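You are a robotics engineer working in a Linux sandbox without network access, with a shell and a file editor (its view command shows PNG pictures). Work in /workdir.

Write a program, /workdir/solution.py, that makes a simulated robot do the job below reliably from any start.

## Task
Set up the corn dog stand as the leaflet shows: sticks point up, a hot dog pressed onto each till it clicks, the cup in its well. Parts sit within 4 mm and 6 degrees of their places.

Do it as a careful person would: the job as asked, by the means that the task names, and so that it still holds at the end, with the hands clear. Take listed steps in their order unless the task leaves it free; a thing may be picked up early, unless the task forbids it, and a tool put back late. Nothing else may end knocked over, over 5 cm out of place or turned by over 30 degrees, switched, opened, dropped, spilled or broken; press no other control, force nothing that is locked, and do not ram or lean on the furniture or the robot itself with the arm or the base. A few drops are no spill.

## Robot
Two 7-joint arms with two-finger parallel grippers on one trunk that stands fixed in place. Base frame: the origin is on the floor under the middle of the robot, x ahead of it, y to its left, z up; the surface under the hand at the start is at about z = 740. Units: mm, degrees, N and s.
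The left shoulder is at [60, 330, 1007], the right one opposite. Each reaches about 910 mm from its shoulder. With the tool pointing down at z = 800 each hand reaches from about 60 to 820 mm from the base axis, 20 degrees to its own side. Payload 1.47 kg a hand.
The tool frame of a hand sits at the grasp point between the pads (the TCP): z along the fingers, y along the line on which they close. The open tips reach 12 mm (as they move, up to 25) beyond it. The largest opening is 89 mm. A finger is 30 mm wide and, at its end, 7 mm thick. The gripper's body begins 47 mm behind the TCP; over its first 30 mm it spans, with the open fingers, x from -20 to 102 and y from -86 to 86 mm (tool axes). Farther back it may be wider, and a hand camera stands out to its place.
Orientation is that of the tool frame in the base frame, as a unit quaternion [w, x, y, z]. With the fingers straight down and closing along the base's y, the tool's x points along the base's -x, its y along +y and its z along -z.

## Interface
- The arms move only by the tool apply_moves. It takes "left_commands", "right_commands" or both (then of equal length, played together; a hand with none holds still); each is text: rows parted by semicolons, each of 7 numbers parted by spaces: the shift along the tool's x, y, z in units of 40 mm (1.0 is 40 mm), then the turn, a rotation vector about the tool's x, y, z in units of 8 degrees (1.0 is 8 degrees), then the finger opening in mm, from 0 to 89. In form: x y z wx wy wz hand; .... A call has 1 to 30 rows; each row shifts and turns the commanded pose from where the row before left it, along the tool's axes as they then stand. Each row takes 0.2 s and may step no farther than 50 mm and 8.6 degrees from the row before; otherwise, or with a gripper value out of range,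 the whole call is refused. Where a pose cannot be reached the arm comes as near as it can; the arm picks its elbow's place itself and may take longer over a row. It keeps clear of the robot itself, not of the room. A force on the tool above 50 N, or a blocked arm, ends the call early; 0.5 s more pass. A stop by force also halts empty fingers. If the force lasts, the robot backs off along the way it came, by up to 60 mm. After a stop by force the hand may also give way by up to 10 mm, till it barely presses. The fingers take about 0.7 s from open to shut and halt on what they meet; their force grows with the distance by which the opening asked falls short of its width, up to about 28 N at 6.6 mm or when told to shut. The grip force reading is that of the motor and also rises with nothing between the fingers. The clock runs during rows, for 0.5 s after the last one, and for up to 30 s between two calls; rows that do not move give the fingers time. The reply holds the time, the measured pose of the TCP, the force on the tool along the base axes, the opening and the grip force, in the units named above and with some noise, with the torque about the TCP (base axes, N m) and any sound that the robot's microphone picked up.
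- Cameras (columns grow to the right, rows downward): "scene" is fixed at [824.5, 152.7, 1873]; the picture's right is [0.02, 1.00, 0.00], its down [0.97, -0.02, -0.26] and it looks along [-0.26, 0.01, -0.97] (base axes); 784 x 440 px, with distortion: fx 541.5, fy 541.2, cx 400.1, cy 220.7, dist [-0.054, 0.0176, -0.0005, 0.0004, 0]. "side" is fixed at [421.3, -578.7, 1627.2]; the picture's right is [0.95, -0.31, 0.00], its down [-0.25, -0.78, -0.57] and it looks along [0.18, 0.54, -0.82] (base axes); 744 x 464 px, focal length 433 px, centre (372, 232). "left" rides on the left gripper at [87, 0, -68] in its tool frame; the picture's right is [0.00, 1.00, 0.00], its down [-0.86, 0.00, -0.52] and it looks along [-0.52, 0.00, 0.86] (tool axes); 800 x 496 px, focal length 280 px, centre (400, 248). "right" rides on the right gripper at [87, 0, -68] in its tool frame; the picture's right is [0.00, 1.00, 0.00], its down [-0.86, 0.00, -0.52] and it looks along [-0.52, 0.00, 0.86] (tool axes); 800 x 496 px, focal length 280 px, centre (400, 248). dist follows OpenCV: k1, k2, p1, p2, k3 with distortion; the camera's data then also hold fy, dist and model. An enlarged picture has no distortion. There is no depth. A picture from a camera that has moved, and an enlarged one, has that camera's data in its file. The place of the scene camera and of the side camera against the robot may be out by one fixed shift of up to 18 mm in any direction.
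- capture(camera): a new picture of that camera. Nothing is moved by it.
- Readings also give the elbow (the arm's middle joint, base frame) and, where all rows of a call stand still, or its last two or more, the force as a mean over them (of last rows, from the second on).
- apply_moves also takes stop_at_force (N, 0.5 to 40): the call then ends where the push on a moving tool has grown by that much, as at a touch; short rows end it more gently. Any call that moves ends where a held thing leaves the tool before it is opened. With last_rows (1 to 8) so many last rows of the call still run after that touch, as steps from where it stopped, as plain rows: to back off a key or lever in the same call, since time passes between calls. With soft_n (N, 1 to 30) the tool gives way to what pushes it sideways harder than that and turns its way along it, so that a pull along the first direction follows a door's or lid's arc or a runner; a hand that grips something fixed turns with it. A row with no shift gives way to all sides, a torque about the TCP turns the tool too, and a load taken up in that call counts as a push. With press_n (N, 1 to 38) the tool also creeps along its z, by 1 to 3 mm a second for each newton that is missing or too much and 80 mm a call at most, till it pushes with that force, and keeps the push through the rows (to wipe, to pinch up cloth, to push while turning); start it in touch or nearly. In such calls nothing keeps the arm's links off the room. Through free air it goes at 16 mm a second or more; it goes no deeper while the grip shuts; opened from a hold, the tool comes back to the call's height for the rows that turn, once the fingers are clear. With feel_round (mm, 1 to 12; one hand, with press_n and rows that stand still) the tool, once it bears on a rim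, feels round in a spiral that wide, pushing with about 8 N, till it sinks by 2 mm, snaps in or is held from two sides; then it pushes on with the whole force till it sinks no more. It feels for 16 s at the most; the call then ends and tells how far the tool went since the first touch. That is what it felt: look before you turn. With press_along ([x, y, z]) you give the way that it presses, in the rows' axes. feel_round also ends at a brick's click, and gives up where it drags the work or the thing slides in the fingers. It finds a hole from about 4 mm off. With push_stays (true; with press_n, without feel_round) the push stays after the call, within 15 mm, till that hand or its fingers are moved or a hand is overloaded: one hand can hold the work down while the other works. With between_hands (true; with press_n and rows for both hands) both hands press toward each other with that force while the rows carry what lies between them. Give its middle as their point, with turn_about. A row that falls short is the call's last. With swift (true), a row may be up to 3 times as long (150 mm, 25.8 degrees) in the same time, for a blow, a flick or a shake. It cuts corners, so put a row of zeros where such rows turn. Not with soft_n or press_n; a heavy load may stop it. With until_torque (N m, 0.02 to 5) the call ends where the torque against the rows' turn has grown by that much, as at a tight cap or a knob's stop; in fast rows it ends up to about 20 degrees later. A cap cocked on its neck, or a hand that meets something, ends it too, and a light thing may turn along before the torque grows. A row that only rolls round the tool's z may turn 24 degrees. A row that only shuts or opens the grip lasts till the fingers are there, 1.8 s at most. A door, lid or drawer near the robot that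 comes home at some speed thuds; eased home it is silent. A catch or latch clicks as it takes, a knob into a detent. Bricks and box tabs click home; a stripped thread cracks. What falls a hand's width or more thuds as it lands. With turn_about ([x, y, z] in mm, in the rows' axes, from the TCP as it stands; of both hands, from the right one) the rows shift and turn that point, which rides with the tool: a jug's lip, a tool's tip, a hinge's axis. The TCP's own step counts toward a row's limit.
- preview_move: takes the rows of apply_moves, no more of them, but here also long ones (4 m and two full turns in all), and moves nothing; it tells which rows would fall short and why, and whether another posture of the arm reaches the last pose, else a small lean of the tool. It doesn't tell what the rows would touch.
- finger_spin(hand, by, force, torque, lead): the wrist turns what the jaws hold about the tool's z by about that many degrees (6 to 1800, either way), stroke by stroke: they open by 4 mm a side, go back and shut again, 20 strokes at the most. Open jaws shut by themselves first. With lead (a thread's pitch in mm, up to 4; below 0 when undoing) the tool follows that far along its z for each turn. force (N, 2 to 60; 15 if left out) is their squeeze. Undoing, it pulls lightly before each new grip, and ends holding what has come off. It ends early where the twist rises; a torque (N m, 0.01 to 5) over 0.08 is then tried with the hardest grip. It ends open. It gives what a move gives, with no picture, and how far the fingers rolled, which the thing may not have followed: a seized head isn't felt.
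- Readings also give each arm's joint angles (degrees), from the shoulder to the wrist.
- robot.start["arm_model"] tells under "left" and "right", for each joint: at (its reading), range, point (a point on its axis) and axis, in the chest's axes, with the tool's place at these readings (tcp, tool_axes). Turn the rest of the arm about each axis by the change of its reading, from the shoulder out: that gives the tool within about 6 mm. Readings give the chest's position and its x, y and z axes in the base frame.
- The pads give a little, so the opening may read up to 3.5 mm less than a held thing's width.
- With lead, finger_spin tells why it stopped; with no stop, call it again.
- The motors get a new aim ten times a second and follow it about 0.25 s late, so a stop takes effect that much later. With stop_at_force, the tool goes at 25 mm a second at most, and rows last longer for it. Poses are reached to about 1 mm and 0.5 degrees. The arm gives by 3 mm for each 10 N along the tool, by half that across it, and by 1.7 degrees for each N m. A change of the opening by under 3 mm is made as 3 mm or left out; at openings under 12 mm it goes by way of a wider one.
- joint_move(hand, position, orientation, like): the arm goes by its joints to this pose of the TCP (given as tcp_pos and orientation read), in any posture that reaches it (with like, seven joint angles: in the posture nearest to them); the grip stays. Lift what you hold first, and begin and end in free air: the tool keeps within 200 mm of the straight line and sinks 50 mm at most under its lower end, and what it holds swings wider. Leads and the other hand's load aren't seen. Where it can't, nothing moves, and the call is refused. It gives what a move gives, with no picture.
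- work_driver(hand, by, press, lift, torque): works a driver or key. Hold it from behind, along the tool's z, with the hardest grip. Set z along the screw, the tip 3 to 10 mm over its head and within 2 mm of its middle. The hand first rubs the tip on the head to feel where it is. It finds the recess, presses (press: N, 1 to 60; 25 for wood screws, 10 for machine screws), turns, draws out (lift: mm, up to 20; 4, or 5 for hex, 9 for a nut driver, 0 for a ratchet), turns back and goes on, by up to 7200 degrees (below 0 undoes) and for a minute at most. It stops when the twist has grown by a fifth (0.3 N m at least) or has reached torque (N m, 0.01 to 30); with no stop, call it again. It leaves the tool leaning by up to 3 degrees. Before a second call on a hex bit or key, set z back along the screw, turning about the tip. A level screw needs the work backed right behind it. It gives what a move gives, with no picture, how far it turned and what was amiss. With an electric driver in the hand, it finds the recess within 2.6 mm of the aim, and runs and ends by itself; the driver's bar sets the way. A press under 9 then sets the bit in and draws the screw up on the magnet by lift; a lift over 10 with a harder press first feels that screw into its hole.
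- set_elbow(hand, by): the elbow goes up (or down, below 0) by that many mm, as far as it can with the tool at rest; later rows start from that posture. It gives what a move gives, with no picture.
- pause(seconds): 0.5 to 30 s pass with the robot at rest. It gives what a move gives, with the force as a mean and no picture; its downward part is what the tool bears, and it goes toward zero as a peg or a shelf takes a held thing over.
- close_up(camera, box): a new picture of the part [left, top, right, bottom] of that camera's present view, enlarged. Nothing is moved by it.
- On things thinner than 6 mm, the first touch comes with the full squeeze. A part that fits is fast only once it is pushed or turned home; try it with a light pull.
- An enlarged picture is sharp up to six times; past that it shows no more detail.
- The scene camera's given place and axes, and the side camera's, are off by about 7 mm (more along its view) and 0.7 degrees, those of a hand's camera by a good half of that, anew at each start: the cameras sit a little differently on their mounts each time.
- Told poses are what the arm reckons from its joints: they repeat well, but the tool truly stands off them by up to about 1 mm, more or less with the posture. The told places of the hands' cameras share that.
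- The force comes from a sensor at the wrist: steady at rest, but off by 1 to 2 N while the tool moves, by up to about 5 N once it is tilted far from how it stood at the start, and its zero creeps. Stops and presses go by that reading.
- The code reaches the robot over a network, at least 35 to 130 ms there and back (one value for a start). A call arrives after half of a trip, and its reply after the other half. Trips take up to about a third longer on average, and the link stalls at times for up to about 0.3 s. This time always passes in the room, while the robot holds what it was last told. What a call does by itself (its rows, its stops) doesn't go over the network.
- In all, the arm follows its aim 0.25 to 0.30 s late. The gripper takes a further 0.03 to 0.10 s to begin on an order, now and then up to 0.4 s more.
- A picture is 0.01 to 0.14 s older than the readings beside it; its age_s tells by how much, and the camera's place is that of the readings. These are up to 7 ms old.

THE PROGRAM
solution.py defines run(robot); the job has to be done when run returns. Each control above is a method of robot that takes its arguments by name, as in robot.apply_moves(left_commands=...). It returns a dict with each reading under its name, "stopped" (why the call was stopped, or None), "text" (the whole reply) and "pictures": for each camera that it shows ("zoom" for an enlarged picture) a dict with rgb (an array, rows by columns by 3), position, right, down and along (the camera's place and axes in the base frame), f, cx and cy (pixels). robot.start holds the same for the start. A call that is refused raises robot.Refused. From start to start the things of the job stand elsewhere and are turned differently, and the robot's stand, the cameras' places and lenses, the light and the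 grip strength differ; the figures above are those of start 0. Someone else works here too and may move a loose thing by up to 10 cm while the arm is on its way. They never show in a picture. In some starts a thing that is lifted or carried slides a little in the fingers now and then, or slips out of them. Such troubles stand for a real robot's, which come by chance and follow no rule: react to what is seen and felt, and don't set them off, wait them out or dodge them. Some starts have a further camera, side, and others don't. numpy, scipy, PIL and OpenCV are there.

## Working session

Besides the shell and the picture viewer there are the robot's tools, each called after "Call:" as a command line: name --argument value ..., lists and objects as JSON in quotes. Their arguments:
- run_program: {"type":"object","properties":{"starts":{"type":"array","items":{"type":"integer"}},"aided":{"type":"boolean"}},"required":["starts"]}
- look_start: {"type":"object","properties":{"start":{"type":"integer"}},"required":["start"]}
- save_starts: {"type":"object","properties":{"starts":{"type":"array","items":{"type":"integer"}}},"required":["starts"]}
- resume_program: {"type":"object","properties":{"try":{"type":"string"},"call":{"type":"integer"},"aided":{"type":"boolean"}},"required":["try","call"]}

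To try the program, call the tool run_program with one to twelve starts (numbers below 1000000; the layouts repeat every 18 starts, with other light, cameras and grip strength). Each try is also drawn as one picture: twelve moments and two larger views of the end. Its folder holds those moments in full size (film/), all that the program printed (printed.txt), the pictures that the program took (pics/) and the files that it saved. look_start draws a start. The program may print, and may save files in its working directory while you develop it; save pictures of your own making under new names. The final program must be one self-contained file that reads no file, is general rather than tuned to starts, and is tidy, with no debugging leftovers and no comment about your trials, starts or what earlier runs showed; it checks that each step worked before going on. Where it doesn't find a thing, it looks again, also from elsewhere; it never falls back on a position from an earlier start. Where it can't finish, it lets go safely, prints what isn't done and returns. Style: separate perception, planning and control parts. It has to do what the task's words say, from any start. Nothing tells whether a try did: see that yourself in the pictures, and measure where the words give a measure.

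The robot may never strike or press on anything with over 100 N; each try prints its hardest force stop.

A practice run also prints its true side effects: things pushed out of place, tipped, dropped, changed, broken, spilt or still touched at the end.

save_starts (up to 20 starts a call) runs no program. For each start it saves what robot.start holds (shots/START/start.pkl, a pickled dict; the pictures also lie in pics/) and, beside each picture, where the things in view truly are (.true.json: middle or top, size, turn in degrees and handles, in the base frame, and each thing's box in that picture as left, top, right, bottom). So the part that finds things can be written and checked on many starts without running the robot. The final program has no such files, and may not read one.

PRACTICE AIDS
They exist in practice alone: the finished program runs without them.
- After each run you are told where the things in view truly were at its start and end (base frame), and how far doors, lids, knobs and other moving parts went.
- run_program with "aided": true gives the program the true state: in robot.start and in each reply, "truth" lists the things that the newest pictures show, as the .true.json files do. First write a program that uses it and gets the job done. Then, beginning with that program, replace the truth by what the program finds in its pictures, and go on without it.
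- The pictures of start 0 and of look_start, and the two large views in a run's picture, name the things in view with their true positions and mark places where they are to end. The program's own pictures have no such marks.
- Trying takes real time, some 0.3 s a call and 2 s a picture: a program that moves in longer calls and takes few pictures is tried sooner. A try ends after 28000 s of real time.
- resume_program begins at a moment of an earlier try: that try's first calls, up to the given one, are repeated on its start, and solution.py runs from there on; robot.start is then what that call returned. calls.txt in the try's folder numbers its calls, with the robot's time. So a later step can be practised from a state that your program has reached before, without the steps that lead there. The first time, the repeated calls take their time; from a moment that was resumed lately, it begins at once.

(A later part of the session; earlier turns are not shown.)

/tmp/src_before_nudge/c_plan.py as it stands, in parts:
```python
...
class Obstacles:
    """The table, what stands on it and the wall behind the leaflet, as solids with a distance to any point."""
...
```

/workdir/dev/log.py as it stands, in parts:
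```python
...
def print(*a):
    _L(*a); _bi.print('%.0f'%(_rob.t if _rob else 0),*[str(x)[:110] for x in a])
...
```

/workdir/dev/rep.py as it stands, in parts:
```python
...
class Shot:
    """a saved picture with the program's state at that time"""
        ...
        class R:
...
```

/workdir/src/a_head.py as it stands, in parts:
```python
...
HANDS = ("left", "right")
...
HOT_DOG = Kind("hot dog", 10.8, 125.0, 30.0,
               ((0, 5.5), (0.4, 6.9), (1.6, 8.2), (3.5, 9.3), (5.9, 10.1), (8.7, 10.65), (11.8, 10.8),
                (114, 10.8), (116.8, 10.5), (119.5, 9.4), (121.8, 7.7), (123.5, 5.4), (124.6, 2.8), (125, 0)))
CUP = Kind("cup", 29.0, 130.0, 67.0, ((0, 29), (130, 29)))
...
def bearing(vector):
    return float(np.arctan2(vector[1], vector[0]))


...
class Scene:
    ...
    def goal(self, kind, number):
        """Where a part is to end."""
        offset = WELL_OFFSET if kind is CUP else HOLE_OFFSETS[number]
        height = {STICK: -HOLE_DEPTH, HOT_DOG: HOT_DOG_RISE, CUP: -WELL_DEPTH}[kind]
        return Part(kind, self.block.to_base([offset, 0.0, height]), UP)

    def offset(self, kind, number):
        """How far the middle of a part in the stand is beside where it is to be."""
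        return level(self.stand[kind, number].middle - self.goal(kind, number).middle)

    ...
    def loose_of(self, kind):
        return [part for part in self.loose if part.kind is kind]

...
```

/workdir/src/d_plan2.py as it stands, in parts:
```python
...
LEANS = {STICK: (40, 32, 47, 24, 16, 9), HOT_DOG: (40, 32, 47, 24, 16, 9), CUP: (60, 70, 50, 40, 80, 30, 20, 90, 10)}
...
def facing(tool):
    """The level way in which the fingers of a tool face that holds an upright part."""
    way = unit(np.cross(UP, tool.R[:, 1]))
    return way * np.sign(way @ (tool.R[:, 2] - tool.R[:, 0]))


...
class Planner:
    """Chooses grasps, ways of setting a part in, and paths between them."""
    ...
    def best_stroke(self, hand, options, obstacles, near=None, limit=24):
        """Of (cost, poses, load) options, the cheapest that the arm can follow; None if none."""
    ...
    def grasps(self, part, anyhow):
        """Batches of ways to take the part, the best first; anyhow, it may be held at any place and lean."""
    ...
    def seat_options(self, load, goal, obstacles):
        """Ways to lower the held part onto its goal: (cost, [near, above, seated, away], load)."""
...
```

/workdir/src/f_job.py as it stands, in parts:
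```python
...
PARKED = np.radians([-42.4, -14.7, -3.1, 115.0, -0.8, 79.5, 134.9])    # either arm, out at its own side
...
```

```bash
cd /workdir; n=$(grep -n "^stand" runs/045_start130/log.txt | tail -1 | cut -d: -f1); sed -n "$n,+95p" runs/045_start130/log.txt | cut -c1-170 | sed 's/  */ /g'
```

```text
stand [2.1 2. 2.1 1.3 0.8 2.6] 12
 483 818.1 J travel<park r [ 340.3 -620.6 1071.6] F [0.2 0.2 0.4] w 88.4 0.1 
== TAKE cup right [767.4 -48.7 804.9] cost 1.1 lean 60 foot [51. 0. 90.3]
 484 821.3 J travel<take r [ 657.3 -436. 1014.9] F [0.4 0.4 0.7] w 88.4 0.1 
 485 822.7 J travel<take r [766.7 -49.8 902.5] F [0. 0.1 0.5] w 88.4 0.1 
 486 PIC 120_take right
 . measure_upright cup mid [767.5 -47.8 805.4] ax [ 0. 0. 57.] g1.00 err [0.5 0.2 0.4] tilt 0 65/74 7/11 6/11 57/60 v[ 0.4 0.9 0.5 -0. 0.1 0. ] 
 487 823.6 take<take_or_move r [767.3 -47.8 906. ] F [0. 0.1 0.4] w 88.4 0.0 
 488 826.7 take<take_or_move r [766.2 -48.5 843.1] F [ 0.4 -0.1 0.7] w 88.4 0.0 
 489 828.1 fingers<take r [766.4 -49. 843.5] F [ 0.2 -0.1 0.9] w 58.1 28.0 
 490 PIC 121_take right
 . check_in_hand cup mid [767.7 -47.7 806.7] ax [ 0. 0. 57.] g1.01 err [0.7 0.3 1.7] tilt 0 | False 47/50 11/11 5/11 0/0 v[ 0.2 0. 1.3 -0.2 -0. 0.7] 
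 491 830.1 take<take_or_move r [766.3 -48.7 903.1] F [ 0. -0.3 -1. ] w 58.1 27.2 
 492 832.6 J travel<put_aside r [520.3 -42.4 921.5] F [ 0. 0.3 -1. ] w 58.1 28.1 
 493 833.8 put_aside<take_or_move r [519.5 -41.3 884.7] F [ 0.1 0. -1.1] w 58.1 27.8 
 494 835.9 put_aside<take_or_move r [520.1 -41.5 849.3] F [ 0. 0.4 -0.8] w 58.1 27.8 
 495 837.7 put_aside<take_or_move r [520.7 -41.4 843.6] F [ 0.1 -0.1 0.9] w 58.1 27.9 STOP 6 
 496 838.9 fingers<let_go r [519.9 -42.1 843.6] F [0.4 0. 0.5] w 67.1 0.1 
 497 840.5 let_go<put_aside r [520.7 -41.4 898.5] F [0.4 0.1 0.6] w 67.5 0.1 
 498 842.9 J travel<standing_cup r [441.7 -45.5 965.7] F [0.4 0.3 0.8] w 67.1 0.0 
 499 844.2 fingers<standing_cup r [442.5 -44.9 965.6] F [0.5 0.2 0.9] w 88.9 0.0 
 500 PIC 122_standing_cup right
 . measure_upright cup mid [520.6 -40. 805. ] ax [-0. -0. 57.] g1.00 err [-0.4 0. -0. ] tilt 0 0/0 0/0 0/0 57/60 v[ 0.3 -0. -0. -0. -0. 0. ] 
 501 848.6 J travel<park r [ 339.5 -621.7 1072.1] F [0. 0.2 0.4] w 88.9 0.2 
== TAKE cup right [520.6 -40. 805. ] cost 0.9 lean 60 foot [51. 0. 90.3]
 502 852.9 J travel<take r [520.7 -39.7 903.9] F [0.4 0.6 0.7] w 88.9 0.1 
 503 PIC 123_take right
 . measure_upright cup mid [521.1 -39.8 805.4] ax [-0. 0. 57.] g1.00 err [0.1 0.2 0.4] tilt 0 70/74 5/11 7/11 60/60 v[ 0.6 -0. 0.4 -0. 0. 0. ] 
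 504 853.9 take<take_or_move r [521.3 -42.2 903.2] F [0.3 0.3 0.4] w 88.9 0.1 
 505 856.9 take<take_or_move r [520.3 -40.7 844.2] F [0.3 0.5 0.1] w 88.9 0.1 
 506 858.3 fingers<take r [520.7 -40.9 844.5] F [0.1 0.1 0.6] w 57.6 28.2 
 507 PIC 124_take right
 . check_in_hand cup mid [520.7 -39.3 806.3] ax [ 0. -0. 57.] g1.01 err [0.7 0.7 1.3] tilt 0 | False 45/48 11/11 4/11 0/0 v[ 0.4 -0.1 0.9 -0.1 -0.1 0.9] 
 508 860.0 take<take_or_move r [521. -40.6 903.7] F [ 0. -0.1 -1.4] w 57.6 28.2 
 509 861.7 J travel<put_aside r [520. -41.5 922.3] F [ 0.3 0.1 -1.2] w 57.6 27.5 
 510 862.9 put_aside<take_or_move r [519.8 -41.3 886.2] F [ 0.1 0. -1. ] w 57.6 27.6 
 511 864.9 put_aside<take_or_move r [520.1 -41.4 851.7] F [ 0.2 0. -1.2] w 57.6 27.6 
 512 866.9 put_aside<take_or_move r [520.7 -41. 844.2] F [ 0.3 -0.2 0.7] w 57.6 27.8 STOP 7 
 513 868.1 fingers<let_go r [520.1 -41.6 844.2] F [ 0.3 -0. 0.5] w 67.1 0.0 
 514 869.7 let_go<put_aside r [520.3 -41.7 899.4] F [0.3 0. 0.4] w 67.1 0.0 
 515 872.0 J travel<standing_cup r [441. -45.2 965.5] F [0.3 0. 0.5] w 67.1 0.1 
 516 873.3 fingers<standing_cup r [441.2 -45.1 965.6] F [0.4 0. 0.6] w 88.9 0.0 
 517 PIC 125_standing_cup right
 . measure_upright cup mid [520. -40.4 805. ] ax [-0. 0. 57.] g1.00 err [-1. 0.6 -0. ] tilt 0 0/0 0/0 0/0 57/60 v[ 0.4 0. -0. -0. -0. 0. ] 
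 518 877.7 J travel<park r [ 340. -621.1 1072. ] F [0.7 0.2 0.8] w 88.9 0.1 
== TAKE cup right [520. -40.4 805. ] cost 0.9 lean 60 foot [51. 0. 90.3]
 519 882.2 J travel<take r [519.3 -40.5 903.7] F [0.1 0. 0.7] w 88.9 0.1 
 520 PIC 126_take right
 . measure_upright cup mid [520.8 -40.4 805.3] ax [-0. 0. 57.] g1.00 err [-0.2 0.6 0.3] tilt 0 70/74 6/11 3/11 60/60 v[ 0.8 -0.2 0.4 -0.1 0. 0. ] 
 521 883.2 take<take_or_move r [521.1 -41.7 903.5] F [ 0.2 0.3 -0.1] w 88.9 0.1 
 522 886.1 take<take_or_move r [521.1 -42.1 844.3] F [0.2 0.1 0. ] w 88.9 0.0 
 523 888.1 fingers<take r [521. -42.1 844.4] F [0.2 0.2 0.1] w 57.6 27.4 
 524 PIC 127_take right
 . check_in_hand cup mid [521. -40.2 807. ] ax [-0. 0. 57.] g1.00 err [ 0. -0.2 2. ] tilt 0 | False 47/49 11/11 5/11 0/0 v[ 0.2 0. 1.7 -0.1 -0. 0.3] 
 525 889.9 take<take_or_move r [521.3 -41.8 904.6] F [ 0.1 0.4 -1.2] w 57.6 28.1 
 526 891.5 J travel<put_aside r [520.8 -41.7 920.8] F [ 0.5 -0.1 -1.2] w 57.6 27.5 
 527 892.7 put_aside<take_or_move r [519.4 -42.7 886.6] F [ 0.3 0. -0.9] w 57.6 28.2 
 528 894.8 put_aside<take_or_move r [519.9 -41.7 850.8] F [ 0.5 0.2 -1.3] w 57.6 27.9 
 529 896.6 put_aside<take_or_move r [520.6 -41.2 844.4] F [0.6 0.1 0.3] w 57.6 28.0 STOP 6 
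 530 898.0 fingers<let_go r [520.7 -41.2 844.4] F [0.6 0.1 0.3] w 67.1 0.0 
 531 899.6 let_go<put_aside r [520.7 -41.3 899.7] F [0.7 0.2 0.1] w 67.1 0.1 
 532 901.9 J travel<standing_cup r [440.9 -45.3 965.8] F [0.8 0.6 0.6] w 67.1 0.0 
 533 903.1 fingers<standing_cup r [440.8 -45.5 965.8] F [0.8 0.3 0.5] w 88.9 0.1 
 534 PIC 128_standing_cup right
 . measure_upright cup mid [519.4 -39.8 805. ] ax [-0. -0. 57.] g1.00 err [-0.6 0.2 -0. ] tilt 0 0/0 0/0 0/0 60/60 v[ 0.4 0. -0. -0. -0. 0. ] 
 535 907.7 J travel<park r [ 339.6 -621.6 1071.9] F [ 0.9 -0.3 0.4] w 88.9 0.0 
== TAKE cup right [519.4 -39.8 805. ] cost 0.9 lean 60 foot [51. 0. 90.3]
 536 912.4 J travel<take r [519.4 -39.4 903.8] F [0.6 0.2 0.8] w 88.9 0.1 
 537 PIC 129_take right
 . measure_upright cup mid [520.3 -39.5 805.3] ax [-0. 0. 57.] g1.00 err [0.3 0.5 0.3] tilt 0 71/74 6/11 4/11 58/60 v[ 1. -0. 0.3 -0. 0. 0. ] 
 538 913.4 take<take_or_move r [519.9 -41.7 903.8] F [0.3 0.1 0. ] w 88.9 0.0 
 539 916.4 take<take_or_move r [520.6 -40.5 844. ] F [0.3 0. 0.6] w 88.9 0.0 
 540 918.4 fingers<take r [520.4 -40.5 844.1] F [0.4 0. 0.5] w 58.1 27.4 
 541 PIC 130_take right
 . check_in_hand cup mid [520.5 -39.4 807.2] ax [-0. 0. 57.] g1.00 err [ 0.5 -0.4 2.2] tilt 0 | False 48/50 11/11 5/11 0/0 v[ 0. -0.1 1.9 0.1 0. 0.2] 
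 542 920.2 take<take_or_move r [520.4 -40.3 903.9] F [ 0.2 0. -1.4] w 58.1 27.9 
 543 921.9 J travel<put_aside r [520.1 -41.3 920.8] F [ 0.5 0.2 -1.5] w 58.1 27.8 
 544 923.1 put_aside<take_or_move r [519.8 -40.7 885.5] F [ 0.4 0.3 -1.6] w 58.1 28.0 
 545 925.2 put_aside<take_or_move r [519.5 -40.5 850.5] F [ 0.6 -0.1 -1. ] w 58.1 28.0 
 546 927.0 put_aside<take_or_move r [520.9 -40.9 844.3] F [0.6 0.2 0. ] w 58.1 28.2 STOP 6 
 547 928.2 fingers<let_go r [520.1 -41.6 844.1] F [0.6 0.1 0.4] w 67.1 0.0 
 548 929.8 let_go<put_aside r [520. -41.6 898.5] F [ 0.4 -0.1 -0.1] w 67.1 0.0 
 549 932.1 J travel<standing_cup r [441.6 -45.8 965.3] F [1. 0.3 0.7] w 67.1 0.1 
 550 933.3 fingers<standing_cup r [441.7 -45.8 965.2] F [0.8 0.2 0.7] w 88.9 0.0 
 551 PIC 131_standing_cup right
 . measure_upright cup mid [520.3 -39.8 805. ] ax [-0. -0. 57.] g1.00 err [-0.7 0.2 -0. ] tilt 0 0/0 0/0 0/0 58/60 v[ 0.4 0. -0. -0. -0. 0. ] 
 552 938.1 J travel<park r [ 340.1 -621.1 1071.8] F [1. 0.4 0.2] w 88.9 0.1 
== TAKE cup right [520.3 -39.8 805. ] cost 0.9 lean 60 foot [51. 0. 90.3]
 553 943.6 J travel<take r [520.7 -41.5 904.3] F [0.4 0. 0.4] w 88.9 0.1 
 554 PIC 132_take right
 . measure_upright cup mid [521.1 -39.9 805.4] ax [-0. 0. 57.] g1.00 err [0.1 0.1 0.4] tilt 0 69/74 5/11 6/11 59/60 v[ 0.8 -0.3 0.4 -0.1 0. 0. ] 
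 555 945.4 take<take_or_move r [520.9 -39.9 903.1] F [0.4 0.1 0.3] w 88.9 0.0 
 556 948.4 take<take_or_move r [520.3 -41.3 844.6] F [ 0.7 -0.1 0.3] w 88.9 0.1 
 557 949.8 fingers<take r [520.4 -41.3 844.6] F [0.9 0.1 0.4] w 58.1 28.0 
 558 PIC 133_take right
 . check_in_hand cup mid [520.4 -39.5 807. ] ax [ 0. -0. 57.] g1.00 err [0.4 0.5 2. ] tilt 0 | False 45/48 11/11 4/11 0/0 v[ 0.3 -0.1 1.6 -0.2 -0.1 0.4] 
```

```bash
cd /workdir; cat dev/rep.py; sed -n 1,218p src/d_plan2.py
```

```text
import pickle,glob,json,sys,time,os
os.chdir('/workdir')
for f in sorted(glob.glob('src/*.py'))+['dev/truth.py','dev/all.py']: exec(compile(open(f).read(),f,'exec'))
np.set_printoptions(precision=1,suppress=True,linewidth=190)
KINDS={k.name:k for k in (STICK,HOT_DOG,CUP)}
def unplain(x):
    if isinstance(x,tuple) and x and isinstance(x[0],str) and x[0]=='Pose': return Pose(x[1],x[2])
    if isinstance(x,tuple) and x and isinstance(x[0],str) and x[0]=='Part': return Part(KINDS[x[1]],*x[2:])
    if isinstance(x,dict): return {({260.0:STICK_REST,270.0:RIBBED_BOARD}.get(k,k) if isinstance(k,float) else k):unplain(v) for k,v in x.items()}
    if isinstance(x,list): return [unplain(v) for v in x]
    return x
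_models={}
class Shot:
    """a saved picture with the program's state at that time"""
    def __init__(s,run,n,mounts=None):
        s.f=n if isinstance(n,str) else glob.glob(f'runs/{run}*/%03d_*.pkl'%n)[0]; s.f=s.f[:-4]
        d=s.d=pickle.load(open(s.f+'.pkl','rb')); d['pic']['rgb']=cv2.imread(s.f+'.png')[...,::-1].copy()
        s.camera=d['camera']; s.truth=d['truth']; sc=unplain(d['scene']); sc['stand']={(KINDS[k],n):v for (k,n),v in sc['stand'].items()} if 'stand' in sc else {**{(STICK,n):v for n,v in sc['sticks'].items()},**{(HOT_DOG,n):v for n,v in sc['hot_dogs'].items()}}; s.scene=Scene(**{k:v for k,v in sc.items() if k in Scene.__dataclass_fields__}); s.loads=unplain(d['loads'])
        class R:
            start=d['last']
            def capture(_,camera): return {'pictures':{camera:d['pic']}}
        a=s.arms=Arms.__new__(Arms); a.robot=R(); a.readings=dict(d["last"]); a.clicks=0
        key=repr(d['last']['chest position'])
        if key not in _models:
            chest=Pose(np.array(d['last']["chest position"], float), np.array(d['last']["chest axes"], float).T)
            _models[key]={h:ArmModel(d['last']['arm_model'][h],chest) for h in HANDS}
        a.models=_models[key]
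        c=s.cameras=Cameras.__new__(Cameras); c.robot=R(); c.arms=a; c.fixed=unplain(d['fixed']); c.mounts=mounts or unplain(d['mounts']); c.calibrated=set(HANDS) if mounts else d['calibrated']
        s.view=c.look(s.camera); s.tool=a.pose(s.camera) if s.camera in HANDS else None
        s.lay=int(s.f.split('start')[1].split('/')[0])%18
    def true(s,name): return [t for t in s.truth or [] if name in t['name']]
    def held(s,h=None):
        h=h or next(iter(s.loads)); return s.loads[h].moved(s.arms.pose(h))
def files(run,tag=''): return sorted(glob.glob(f'runs/{run}*/[0-9][0-9][0-9]_{tag}*.pkl'))
def tscene(lay): return scene_from_truth(ALL[lay],LEAF[lay])
def draw(view,outs,name=None,scale=2,fit=None,crop=None):
    im=view.rgb*(0.55+0.45*view.open[...,None]); im=cv2.resize(im.astype(np.uint8),None,fx=scale,fy=scale,interpolation=cv2.INTER_CUBIC)
    for o in outs:
        p,n,s=in_picture(view,o)
        for i,(a,b) in enumerate(zip(p,s)):
            if abs(a).max()<5000: cv2.circle(im,tuple(int(round(((x+.5)*scale-.5)*16)) for x in a),16,(0,255,0) if b and (fit is None or fit[i]) else (255,0,255) if b else (0,0,255),-1,cv2.LINE_AA,4)
    if crop is not None: im=im[max(crop[1],0)*scale:crop[3]*scale,max(crop[0],0)*scale:crop[2]*scale]
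    if name: cv2.imwrite(name,im[...,::-1])
    return im
def around(view,pts,m=25):
    p=view.project(pts); return [int(p[:,0].min()-m),int(p[:,1].min()-m),int(p[:,0].max()+m),int(p[:,1].max()+m)]
def sheet(ims,name='/tmp/m.png',W=1800):
    rows=[];row=[];w=0
    for im in ims:
        if w+im.shape[1]>W and row: rows.append(row);row=[];w=0
        row.append(im[:,:W]); w+=im.shape[1]+4
    rows.append(row); H=sum(max(i.shape[0] for i in r)+4 for r in rows); out=np.zeros((H,W,3),np.uint8); y=0
    for r in rows:
        x=0
        for im in r: out[y:y+im.shape[0],x:x+im.shape[1]]=im; x+=im.shape[1]+4
        y+=max(i.shape[0] for i in r)+4
    cv2.imwrite(name,out[...,::-1])
def recal(run,verbose=False):
    """mounts of an old run, calibrated anew"""
    out={}
    for h in HANDS:
        S=[s for s in (Shot(run,f) for f in files(run,'calibrate')) if s.camera==h][:4]
        m0=S[0].cameras.mounts[h]; m,sup=calibrate_on_fingers([s.view for s in S],m0,np.mean([s.arms.width(h) for s in S]))
        vs=[s.view.posed(s.tool@m) for s in S]; B=tscene(S[0].lay).block
        for hs in (10,0.02):
            m2,b,sup2=calibrate_on_block(vs,m,B,hs)
            if verbose: d=m0.inverse()@m2; print(run,h,'%.2f %.2f'%(sup,sup2),d.p,np.round(Rotation.from_matrix(d.R).as_rotvec()*57.3,2).tolist(),b.p-B.p)
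        out[h]=m2
    return out
def mounts_of(run): return {h:Pose(*v) for h,v in pickle.load(open('/tmp/mounts.pkl','rb'))[run].items()}

# In the order of preference: how far the fingers lean toward a part's foot (degrees), and how far
# from its foot they hold it.
LEANS = {STICK: (40, 32, 47, 24, 16, 9), HOT_DOG: (40, 32, 47, 24, 16, 9), CUP: (60, 70, 50, 40, 80, 30, 20, 90, 10)}
GRIP_DISTANCES = {STICK: (95, 85, 75), HOT_DOG: (72, 62, 80), CUP: (102, 112, 120)}
ENGAGEMENT = {STICK: HOLE_DEPTH, HOT_DOG: STICK.length - HOLE_DEPTH - HOT_DOG_RISE, CUP: WELL_DEPTH}
# Ways to let the camera see the block past a held part: the fingers' least lean, and a step back and aside.
PEEKS = {STICK: [(40, 0, 0)], HOT_DOG: [(40, 90, 30), (52, 55, 30), (65, 20, 30)], CUP: [(40, 0, 0)]}
SLIDE = {STICK: 15.0, HOT_DOG: 10.0, CUP: 35.0}      # room left under a carried part, for it may slide down
SHOVE_TURNS = np.radians([(tilt, yaw, roll) for tilt in (0, 5, 10, 18, 36, 52)
                          for yaw in range(0, 360, 45 if tilt else 360) for roll in (0, 90, 180, 270)])
VIEW_AXES = [turn(UP * yaw) @ turn([0.0, np.pi - tilt, 0.0]) @ turn(UP * roll)
             for tilt in np.radians([8, 22, 36, 50, 62, 74]) for yaw in np.radians(np.arange(0, 360, 20))
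             for roll in np.radians(np.arange(0, 360, 45))]


@dataclass
class Stroke:
    """A run of straight tool moves, and the posture in which to begin it."""
    cost: float
    poses: list
    posture: np.ndarray
    load: Part = None       # the part in the tool frame


def grasp_pose(part, approach, lean, distance, depth):
    """The tool across the part, leaning so that its fingers and its camera face the part's foot.

    The part's axis crosses the tool's at that distance from the foot and that depth beyond the TCP.
    """
    z_axis = np.cos(lean) * approach - np.sin(lean) * part.axis
    axes = axes_from(z_axis, -np.cos(lean) * part.axis - np.sin(lean) * approach)
    return Pose(part.at(distance) - depth * z_axis, axes)


def pose_for(load, goal, direction):
    """The tool pose that brings the held part to the goal, with the fingers facing that way."""
    way = np.cross([0.0, 1.0, 0.0], load.axis)
    in_tool = axes_from(load.axis, way * np.sign(way[2] - way[0]))
    axes = axes_from(goal.axis, direction) @ in_tool.T
    return Pose(goal.foot - axes @ load.foot, axes)


def facing(tool):
    """The level way in which the fingers of a tool face that holds an upright part."""
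    way = unit(np.cross(UP, tool.R[:, 1]))
    return way * np.sign(way @ (tool.R[:, 2] - tool.R[:, 0]))


def lean_of(load):
    """How far the fingers lean toward the foot of the part that they hold."""
    return angle_between(load.axis, UP) - np.pi / 2


def between(start, end, count):
    return [start.shifted(share * (end.p - start.p)) for share in np.linspace(0, 1, count)]


def shortfall(value, wanted):
    return max(1.0 - float(value) / wanted, 0.0)


def cramped(room):
    """The cost of working with so little room round the hand."""
    return 5.0 * shortfall(room, 7.0) ** 2 + 1.5 * shortfall(room, 22.0)


class Planner:
    """Chooses grasps, ways of setting a part in, and paths between them."""

    HOVER = 60.0            # from where a grasp is approached
    TOUCH_DOWN = 3.5        # how much lower the fingers are sent where they have to feel for the ground
    LIFT = 60.0
    BACK_OFF = 55.0
    FORK = 15.0             # the opening with which the fingers' edges lead the top of a hot dog

    def __init__(self, scene, models, posture_of):
        self.scene, self.models, self.posture_of = scene, models, posture_of
        self.shunned = {hand: [] for hand in HANDS}

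    # ---- postures -----------------------------------------------------------------

    def shun(self, hand, posture):
        """Plan without this posture for as long as the other arm stands as it does now."""
        self.shunned[hand].append((posture, self.posture_of(other_hand(hand))))

    def _body_clearance(self, hand, postures, obstacles, opening=40.0, load=None):
        """The least gap of the arm to the room, and of arm and hand to the rest of the robot."""
        model, other = self.models[hand], other_hand(hand)
        links, link_radii = model.link_balls(postures)
        gap = obstacles.clearance(links[:, 3:], link_radii[3:])
        for shunned, beside in self.shunned[hand]:
            if np.abs(beside - self.posture_of(other)).max() < 0.1:
                gap = np.minimum(gap, 3.0 * (np.degrees(np.abs(postures - shunned).max(1)) - 8.0))
        centres, radii = loaded_hand_balls(opening, load)
        bulky = (radii > 15) | (np.arange(len(radii)) % 6 == 0)
        centres, radii = centres[bulky], radii[bulky]
        tcp, axes, _, _ = model.forward(postures)
        gripper = tcp[:, None] + centres @ axes.transpose(0, 2, 1)
        their_links, their_radii = self.models[other].link_balls(self.posture_of(other))
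        their_hand = self.models[other].pose(self.posture_of(other)).to_base([[0, 0, -30], [30, 0, -110]])
        theirs = np.vstack([their_links[0], their_hand])
        their_radii = np.append(their_radii, [90.0, 90.0])

        def gaps(a, a_radii, b, b_radii):
            distance = np.linalg.norm(a[:, :, None] - b[:, None], axis=3)
            return (distance - a_radii[:, None] - b_radii).min((1, 2))

        moving, moving_radii = np.hstack([links[:, 3:], gripper]), np.append(link_radii[3:], radii)
        return np.minimum.reduce([gap, gaps(moving, moving_radii, theirs[None], their_radii) - ARMS_APART,
                                  gaps(gripper, radii, links[:, :8], link_radii[:8]),
                                  gaps(links[:, 8:], link_radii[8:], links[:, :3], link_radii[:3])])

    def best_stroke(self, hand, options, obstacles, near=None, limit=24):
        """Of (cost, poses, load) options, the cheapest that the arm can follow; None if none."""
        model = self.models[hand]
        options = [(cost + max(map(model.overreach, poses)), poses, load) for cost, poses, load in options]
        options = sorted((option for option in options if option[0] < np.inf), key=lambda option: option[0])
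        near = self.posture_of(hand) if near is None else near
        best = None
        for first in range(0, len(options), limit):
            batch = options[first:first + limit]
            if best and best.cost <= batch[0][0] + 0.5:
                break
            seeds = np.stack([np.vstack([near, model.seeds(poses[0], 13)]) for _, poses, _ in batch])
            count = seeds.shape[1]
            postures = seeds.reshape(-1, 7)
            worst, path = np.zeros(len(postures)), []
            for step in range(len(batch[0][1])):
                tcp = np.repeat([poses[step].p for _, poses, _ in batch], count, 0)
                axes = np.repeat([poses[step].R for _, poses, _ in batch], count, 0)
                postures, reached = model.solve(tcp, axes, postures, 10 if path else 25)
                reached &= self._body_clearance(hand, postures, obstacles) > 5.0
                if path:
                    reached &= np.abs(postures - path[-1]).max(1) < np.radians(45)
                worst = np.maximum(worst, np.where(reached, model.strain(postures), np.inf))
                path.append(postures)
            costs = (np.repeat([cost for cost, _, _ in batch], count) + worst
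                     + 0.04 * ((path[0] - near) ** 2).sum(1))
            index = int(np.argmin(costs))
            if costs[index] < (best.cost if best else np.inf):
                _, poses, load = batch[index // count]
                best = Stroke(costs[index], poses, path[0][index], load)
        return best

    # ---- looking ------------------------------------------------------------------

    def viewpoints(self, hand, mount, target, distance, cost_of):
        """Strokes to places, well apart, from which the hand's camera sees the target; cost_of rates its pose."""
        to_tool, options = mount.inverse(), []
        for stretch, axes in itertools.product((1.0, 1.25), VIEW_AXES):
            camera = Pose(target - stretch * distance * (axes[:, 2] - 0.15 * axes[:, 1]), axes)
            tool = camera @ to_tool
            if not self.models[hand].overreach(tool):
                options.append((cost_of(camera) + 3.0 * (stretch - 1.0), [tool], None))
        options = sorted(options, key=lambda option: option[0])[:500]
        obstacles = Obstacles(self.scene)
        gaps = obstacles.hand_clearance([poses[0] for _, poses, _ in options], 89.0) if options else []
        options = [option for option, gap in zip(options, gaps) if gap > 35.0]
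        while stroke := self.best_stroke(hand, options, obstacles):
            yield stroke
            options = [(cost, poses, load) for cost, poses, load in options
                       if np.linalg.norm(poses[0].p - stroke.poses[0].p) > 140.0]

    # ---- moving a part to its goal ------------------------------------------------

    def transfer(self, hand, part, goal):
        """The stroke that takes the part so that it can be set down, with the cost of both; None if none."""
        best = None
        for rank, options in enumerate(self.grasps(part, anyhow=goal is None)):
            if best and best.cost < 0.25 * rank + 1.0:
                break
            take = self.best_stroke(hand, options, Obstacles(self.scene))
            if down := take and self.set_down(hand, take.load, goal, [part], take.posture):
                take.cost += 0.25 * rank + down.cost
                best = take if not best or take.cost < best.cost else best
        return best

    def grasps(self, part, anyhow):
        """Batches of ways to take the part, the best first; anyhow, it may be held at any place and lean."""
        kind = part.kind
        if part.stands:
            return (self.upright_options(part, lean) for lean in np.radians(LEANS[kind]))
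        usual = np.array(GRIP_DISTANCES[kind])
        anywhere = kind.length * (0.5 + np.array([0.0, 0.13, -0.13, 0.26, -0.26, 0.39, -0.39]))
        ways = [(part, lean, usual) for lean in LEANS[kind] if kind is CUP or not anyhow]
        if kind is CUP:
            ways.append((part.reversed(), 0, kind.length - usual))
        if anyhow:
            ways += [(faced, lean, anywhere) for lean in (30, 0, 55) for faced in (part, part.reversed())]
        return (self.take_options(part, faced, np.radians(lean), distances) for faced, lean, distances in ways)

    def set_down(self, hand, load, goal, without=(), near=None):
        """A stroke [near, above, down, away] that brings the held part to its goal.

        With no goal it brings it to a free place from which it is easily taken again.
        """
        obstacles = Obstacles(self.scene, without)
        if goal:
            options = self.seat_options(load, goal, obstacles)
        elif load.kind is CUP:
            options = self.spot_options(load, obstacles)
        else:
            options = self.notch_options(load, obstacles)
        return self.best_stroke(hand, options, obstacles, near)

    def top_press(self, hand, part):
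        """A stroke [near, above, touch] by which the shut fingertips' lower edge comes down on a part's head."""
        obstacles, options = Obstacles(self.scene, without=[part]), []
        for lean, direction in itertools.product(np.radians([75, 60, 45]), self._directions()):
            axes = grasp_pose(part, direction, lean, 0.0, 0.0).R
            touch = Pose(part.head - axes @ [13.0, 0.0, finger_reach(0.0)], axes)
            above = touch.shifted(20.0 * UP)
            near = above.shifted(-110.0 * np.cos(lean) * direction)
            room = obstacles.hand_clearance([near, above, touch.shifted(-6.0 * UP)], 0.0).min()
            if room > 1.5:
                options.append((np.cos(lean) + cramped(room), [near, above, touch], None))
        return self.best_stroke(hand, options, obstacles)
```

```bash
cd /workdir; sed -n 268,400p src/d_plan2.py
```

```text
                hover, lifted = grasp.shifted(-self.HOVER * approach), grasp.shifted(self.LIFT * UP)
                way_in = obstacles.hand_clearance(between(grasp, hover, 6), kind.opening)
                way_out = obstacles.hand_clearance(between(grasp, lifted, 6), 2 * kind.radius)
                if min(way_in.min(), way_out.min()) < min(way_in[0], 2.0) - 0.1:
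                    continue
                room = min(way_in[3:].min(), way_out[3:].min())
                cost = (0.15 * preference + 3.0 * roll ** 2 + 5.0 * shortfall(overlap, 13.0) ** 2
                        + 3.0 * shortfall(room, 16.0))
                felt = grasp.shifted(self.TOUCH_DOWN * approach * (overlap < 4.0))
                options.append((float(cost), [hover, felt, lifted], part.moved(grasp.inverse())))
        return options

    def upright_options(self, part, lean):
        """Ways to take a standing cup or hot dog, with the fingers wide open."""
        obstacles, options = Obstacles(self.scene, without=[part]), []
        for yaw in np.radians(np.arange(0, 360, 15)):
            grasp = grasp_pose(part, heading(yaw), lean, GRIP_DISTANCES[part.kind][0], 2.0 if part.kind is CUP else 12.0)
            hover, lifted = grasp.shifted(self.HOVER * UP), grasp.shifted(self.LIFT * UP)
            room = obstacles.hand_clearance(between(grasp, hover, 3), 89.0).min()
            if room > 4.0:
                options.append((3.0 * shortfall(room, 25.0), [hover, grasp, lifted], part.moved(grasp.inverse())))
        return options

    def seat_options(self, load, goal, obstacles):
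        """Ways to lower the held part onto its goal: (cost, [near, above, seated, away], load)."""
        kind, block, options = load.kind, self.scene.block, []
        for direction in self._directions():
            seated = pose_for(load, goal, direction)
            above = seated.shifted((ENGAGEMENT[kind] + 20.0) * UP)
            away = seated.shifted(self.BACK_OFF * (UP if kind is CUP else unit(0.35 * UP - direction)))
            room = min(obstacles.hand_clearance(between(seated, above, 4), 2 * kind.radius).min(),
                       obstacles.hand_clearance(between(seated, away, 4), kind.opening).min())
            if room < 1.5:
                continue
            left = np.cross(UP, direction)
            hidden_by_row = kind is HOT_DOG and abs(direction @ block.R[:, 1]) < 0.3
            for lean, back, aside in PEEKS[kind]:
                pitch = max(np.radians(lean) - lean_of(load), 0.0)
                shift = np.copysign(aside, left @ (block.p - goal.foot)) * left - back * direction
                near = Pose(above.p + shift + SLIDE[kind] * UP, turn(pitch * left) @ above.R)
                way_in = obstacles.hand_clearance(between(above, near, 4), 2 * kind.radius, load)
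                if way_in.min() > min(room, 10.0, way_in[0]) - 1.0:
                    cost = cramped(room) + 0.7 * hidden_by_row + 0.3 * pitch
                    options.append((cost, [near, above, seated, away], load))
        return options

    def surely_table(self):
        """The outline round the things on the table."""
        scene = self.scene
        corners = [box_solid(pose, [tray.length, tray.width, 0.0]) for tray, pose in scene.trays.items()]
        corners += [box_solid(scene.block, BLOCK_SIZE), box_solid(scene.leaflet, [0.0, LEAFLET_WIDTH, 0.0])]
        return cv2.convexHull(np.vstack(corners)[:, :2].astype(np.float32))

    def free_spots(self, obstacles):
        """Places for the cup between the other things, near the robot's middle: (cost, place)."""
        scene, surely_table, spots = self.scene, self.surely_table(), []
        for spot in at_height(TABLE_GRID[::10, ::10].reshape(-1, 2), scene.table_z):
            if cv2.pointPolygonTest(surely_table, tuple(spot[:2]), True) > CUP.radius + 5.0:
                room = obstacles.distances(spot + np.outer([5.0, 70.0, 130.0], UP)).min()
                if room > CUP.radius + 20.0:
                    cost = np.linalg.norm(spot[:2] - [520.0, 0.0]) / 150 + 2.0 * shortfall(room, 110.0)
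                    spots.append((float(cost), spot))
        return sorted(spots, key=lambda spot: spot[0])[:4]

    def spot_options(self, load, obstacles):
        """Ways to stand the held cup on a free spot, or else to lay it there with its mouth toward the robot."""
        options = []
        for extra, spot in self.free_spots(obstacles):
            found = self.seat_options(load, Part(CUP, spot, UP), obstacles)
            for axis in map(heading, np.radians([120, 150, 180, 210, 240])):
                goal = Part.about(CUP, spot + CUP.radius * UP, axis)
                if obstacles.distances(part_balls(goal)[0]).min() > CUP.radius + 15.0:
                    found += self.lay_options(load, goal, obstacles, 6.0 + 2.0 * axis[0])
            options += [(cost + extra, poses, load) for cost, poses, _ in found]
        return options

    def notch_options(self, load, obstacles):
        """Ways to lay the held rod into a free notch of its tray."""
        options = []
        for goal in self.scene.notches(load.kind):
            if all(np.linalg.norm(other.at(np.linspace(0, other.kind.length, 16))[:, None] - part_balls(goal)[0],
                                  axis=2).min() > 25.0 for other in obstacles.parts):
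                options += self.lay_options(load, goal, obstacles) + self.lay_options(load, goal.reversed(), obstacles)
        return options

    def lay_options(self, load, goal, obstacles, cost=0.0):
        """The way, if there is one, to let go of the held part at this goal or just over it."""
        for drop in (0.0, 3.0, 6.0, 10.0, 15.0):
            down = pose_for(load, goal, -UP).shifted(drop * UP)
            above = down.shifted(self.LIFT * UP)
            if obstacles.hand_clearance(between(down, above, 6), load.kind.opening).min() > 0.5:
                return [(cost + drop / 4, [above, above, down, above], load)]
        return []

    # ---- freeing a rod that can't be taken where it lies ---------------------------

    def escapes(self, rod):
        """Level shifts that bring the rod to where a hand can take it, the shortest first."""
        scene, obstacles = self.scene, Obstacles(self.scene, without=[rod])
        along, (centres, radii) = unit(level(rod.axis)), part_balls(rod)
        ways = [sign * way for way in (np.cross(UP, along), along) for sign in (1, -1)]
        nearest = min(rod.middle[0], self.surely_table()[:, 0, 0].min() + 15.0)      # to the table's edge
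        for length, way in itertools.product((25.0, 50.0, 85.0, 120.0, 155.0, 200.0, 260.0), ways):
            swept = centres + np.multiply.outer(np.linspace(0.0, length, 20), way)[:, None]
            gaps = obstacles.clearance(swept, radii)
            moved = Part(rod.kind, rod.foot + length * way, rod.axis)
            if gaps.min() < min(gaps[0], 0.0) - 1.5 or moved.middle[0] < nearest:
                continue
            if gaps[-1] > 3.0:      # nothing bears it there
                height = scene.resting_height(rod.kind, moved.middle)
                moved = Part(rod.kind, level(moved.foot) + height * UP, along)
            then = replace(scene, loose=[moved if part is rod else part for part in scene.loose])
            if any(Planner(then, self.models, self.posture_of).transfer(hand, moved, None) for hand in HANDS):
                yield length * way

    def shove(self, hand, rod, shift):
        """A stroke [hover, behind, pushed, lifted] by which the shut fingertips push the rod by this shift."""
        obstacles, around_rod = Obstacles(self.scene, without=[rod]), Obstacles.of_part(rod)
        way, (centres, radii), radius, options = unit(shift), hand_balls(0.0), rod.kind.radius, []
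        contact = rod.middle - np.round(way @ rod.axis) * rod.axis * rod.kind.length / 2
        sideways, tips_z = np.cross(UP, way), contact[2] - min(radius - 1.0, 6.0)
        for tilt, yaw, roll in SHOVE_TURNS:
            axes = turn(UP * (bearing(way) + yaw)) @ turn([0.0, np.pi - tilt, 0.0]) @ turn(UP * roll)
            bottoms = centres @ axes[2] - radii
            edge = centres[bottoms < bottoms.min() + 0.8 * radius] @ axes.T
            centred = Pose(level(contact - edge.mean(0)) + (tips_z - bottoms.min()) * UP, axes)
            half = np.ptp(edge @ sideways) / 2 + 2.0
            for aside in half * np.array([0.0, 0.5, -0.5, 0.8, -0.8, 1.0, -1.0]):
                tries = [centred.shifted(aside * sideways - back * way) for back in np.arange(0.0, 46.0, 3.0)]
                behind = tries[np.argmax(around_rod.hand_clearance(tries, 0.0) > 3.0)]
                pushed = behind.shifted(shift + 4.0 * way)
                hover, lifted = behind.shifted(-self.HOVER * axes[:, 2]), pushed.shifted(-self.HOVER * axes[:, 2])
                course = between(hover, behind, 4) + between(behind, pushed, 8) + between(pushed, lifted, 4)
```

```bash
cd /workdir; cat > /tmp/c1.py <<'EOF'
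exec(open('/workdir/dev/rep.py').read())
s=Shot('045_start130',123); sc=s.scene
park=lambda h: PARKED
pl=Planner(sc,s.arms.models,park)
cup=sc.loose_of(CUP)[0]; goal=sc.goal(CUP,0); print(goal.foot, [ (n,sc.block.R.T@sc.offset(k,n), sc.stand[k,n].foot[2]) for k,n in sc.stand if k is HOT_DOG])
for ideal in (0,1):
  if ideal: sc.stand={p:sc.goal(*p) for p in sc.stand}
  for hand in HANDS:
    for lean,options in zip(LEANS[CUP],pl.grasps(cup,False)):
        take=pl.best_stroke(hand,options,Obstacles(sc))
        if not take: print(ideal,hand,lean,'no take'); continue
        ob=Obstacles(sc,[cup]); o=pl.seat_options(take.load,goal,ob); d=pl.best_stroke(hand,o,ob,take.posture)
        print(ideal,hand,lean,len(o),[int(np.degrees(bearing(facing(p[2])))) for _,p,_ in o],d and round(d.cost,1))
EOF
OMP_NUM_THREADS=1 timeout 400 python /tmp/c1.py
```

```text
[789.5 108.8 751.8] [(5, array([2.4, 1.1, 0. ]), np.float64(833.278915615522)), (4, array([ 0.4, -0.7,  0. ]), np.float64(833.1580765646743)), (3, array([ 0.5, -1.2,  0. ]), np.float64(833.1552408688729)), (2, array([-1.9,  1. ,  0. ]), np.float64(833.289588477395)), (1, array([0.4, 1.9, 0. ]), np.float64(833.3182133201278)), (0, array([2.1, 0.1, 0. ]), np.float64(833.3546207408115))]
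0 left 60 14 [112, 122, 132, 142, 152, 162, 172, -167, -157, -147, -137, -127, -117, -107] None
0 left 70 15 [112, 122, 132, 142, 152, 162, 172, -177, -167, -157, -147, -137, -127, -117, -107] None
0 left 50 11 [92, 112, 122, 132, 142, -147, -137, -127, -117, -107, -87] None
0 left 40 9 [92, 112, 122, 132, -137, -127, -117, -107, -87] None
0 left 80 9 [112, 122, 132, 142, 152, -147, -137, -127, -117] None
0 left 30 8 [92, 112, 122, 132, -127, -117, -107, -87] None
0 left 20 7 [92, 112, 122, -127, -117, -107, -87] None
0 left 90 2 [32, -27] None
0 left 10 no take
0 right 60 14 [112, 122, 132, 142, 152, 162, 172, -167, -157, -147, -137, -127, -117, -107] None
0 right 70 15 [112, 122, 132, 142, 152, 162, 172, -177, -167, -157, -147, -137, -127, -117, -107] None
0 right 50 11 [92, 112, 122, 132, 142, -147, -137, -127, -117, -107, -87] None
0 right 40 9 [92, 112, 122, 132, -137, -127, -117, -107, -87] None
0 right 80 9 [112, 122, 132, 142, 152, -147, -137, -127, -117] None
0 right 30 8 [92, 112, 122, 132, -127, -117, -107, -87] None
0 right 20 7 [92, 112, 122, -127, -117, -107, -87] None
0 right 90 2 [32, -27] None
0 right 10 no take
1 left 60 16 [102, 112, 122, 132, 142, 152, 162, 172, -167, -157, -147, -137, -127, -117, -107, -97] None
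1 left 70 17 [102, 112, 122, 132, 142, 152, 162, 172, -177, -167, -157, -147, -137, -127, -117, -107, -97] None
1 left 50 13 [92, 102, 112, 122, 132, 142, -147, -137, -127, -117, -107, -97, -87] None
1 left 40 11 [92, 102, 112, 122, 132, -137, -127, -117, -107, -97, -87] None
1 left 80 15 [112, 122, 132, 142, 152, 162, 172, -177, -167, -157, -147, -137, -127, -117, -107] None
1 left 30 12 [82, 92, 102, 112, 122, 132, -127, -117, -107, -97, -87, -77] 4.0
1 left 20 11 [82, 92, 102, 112, 122, -127, -117, -107, -97, -87, -77] 4.3
1 left 90 6 [32, 42, 142, -137, -37, -27] None
1 left 10 no take
1 right 60 16 [102, 112, 122, 132, 142, 152, 162, 172, -167, -157, -147, -137, -127, -117, -107, -97] None
1 right 70 17 [102, 112, 122, 132, 142, 152, 162, 172, -177, -167, -157, -147, -137, -127, -117, -107, -97] None
1 right 50 13 [92, 102, 112, 122, 132, 142, -147, -137, -127, -117, -107, -97, -87] None
1 right 40 11 [92, 102, 112, 122, 132, -137, -127, -117, -107, -97, -87] None
1 right 80 15 [112, 122, 132, 142, 152, 162, 172, -177, -167, -157, -147, -137, -127, -117, -107] None
1 right 30 12 [82, 92, 102, 112, 122, 132, -127, -117, -107, -97, -87, -77] None
1 right 20 11 [82, 92, 102, 112, 122, -127, -117, -107, -97, -87, -77] None
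1 right 90 6 [32, 42, 142, -137, -37, -27] None
1 right 10 no take
```

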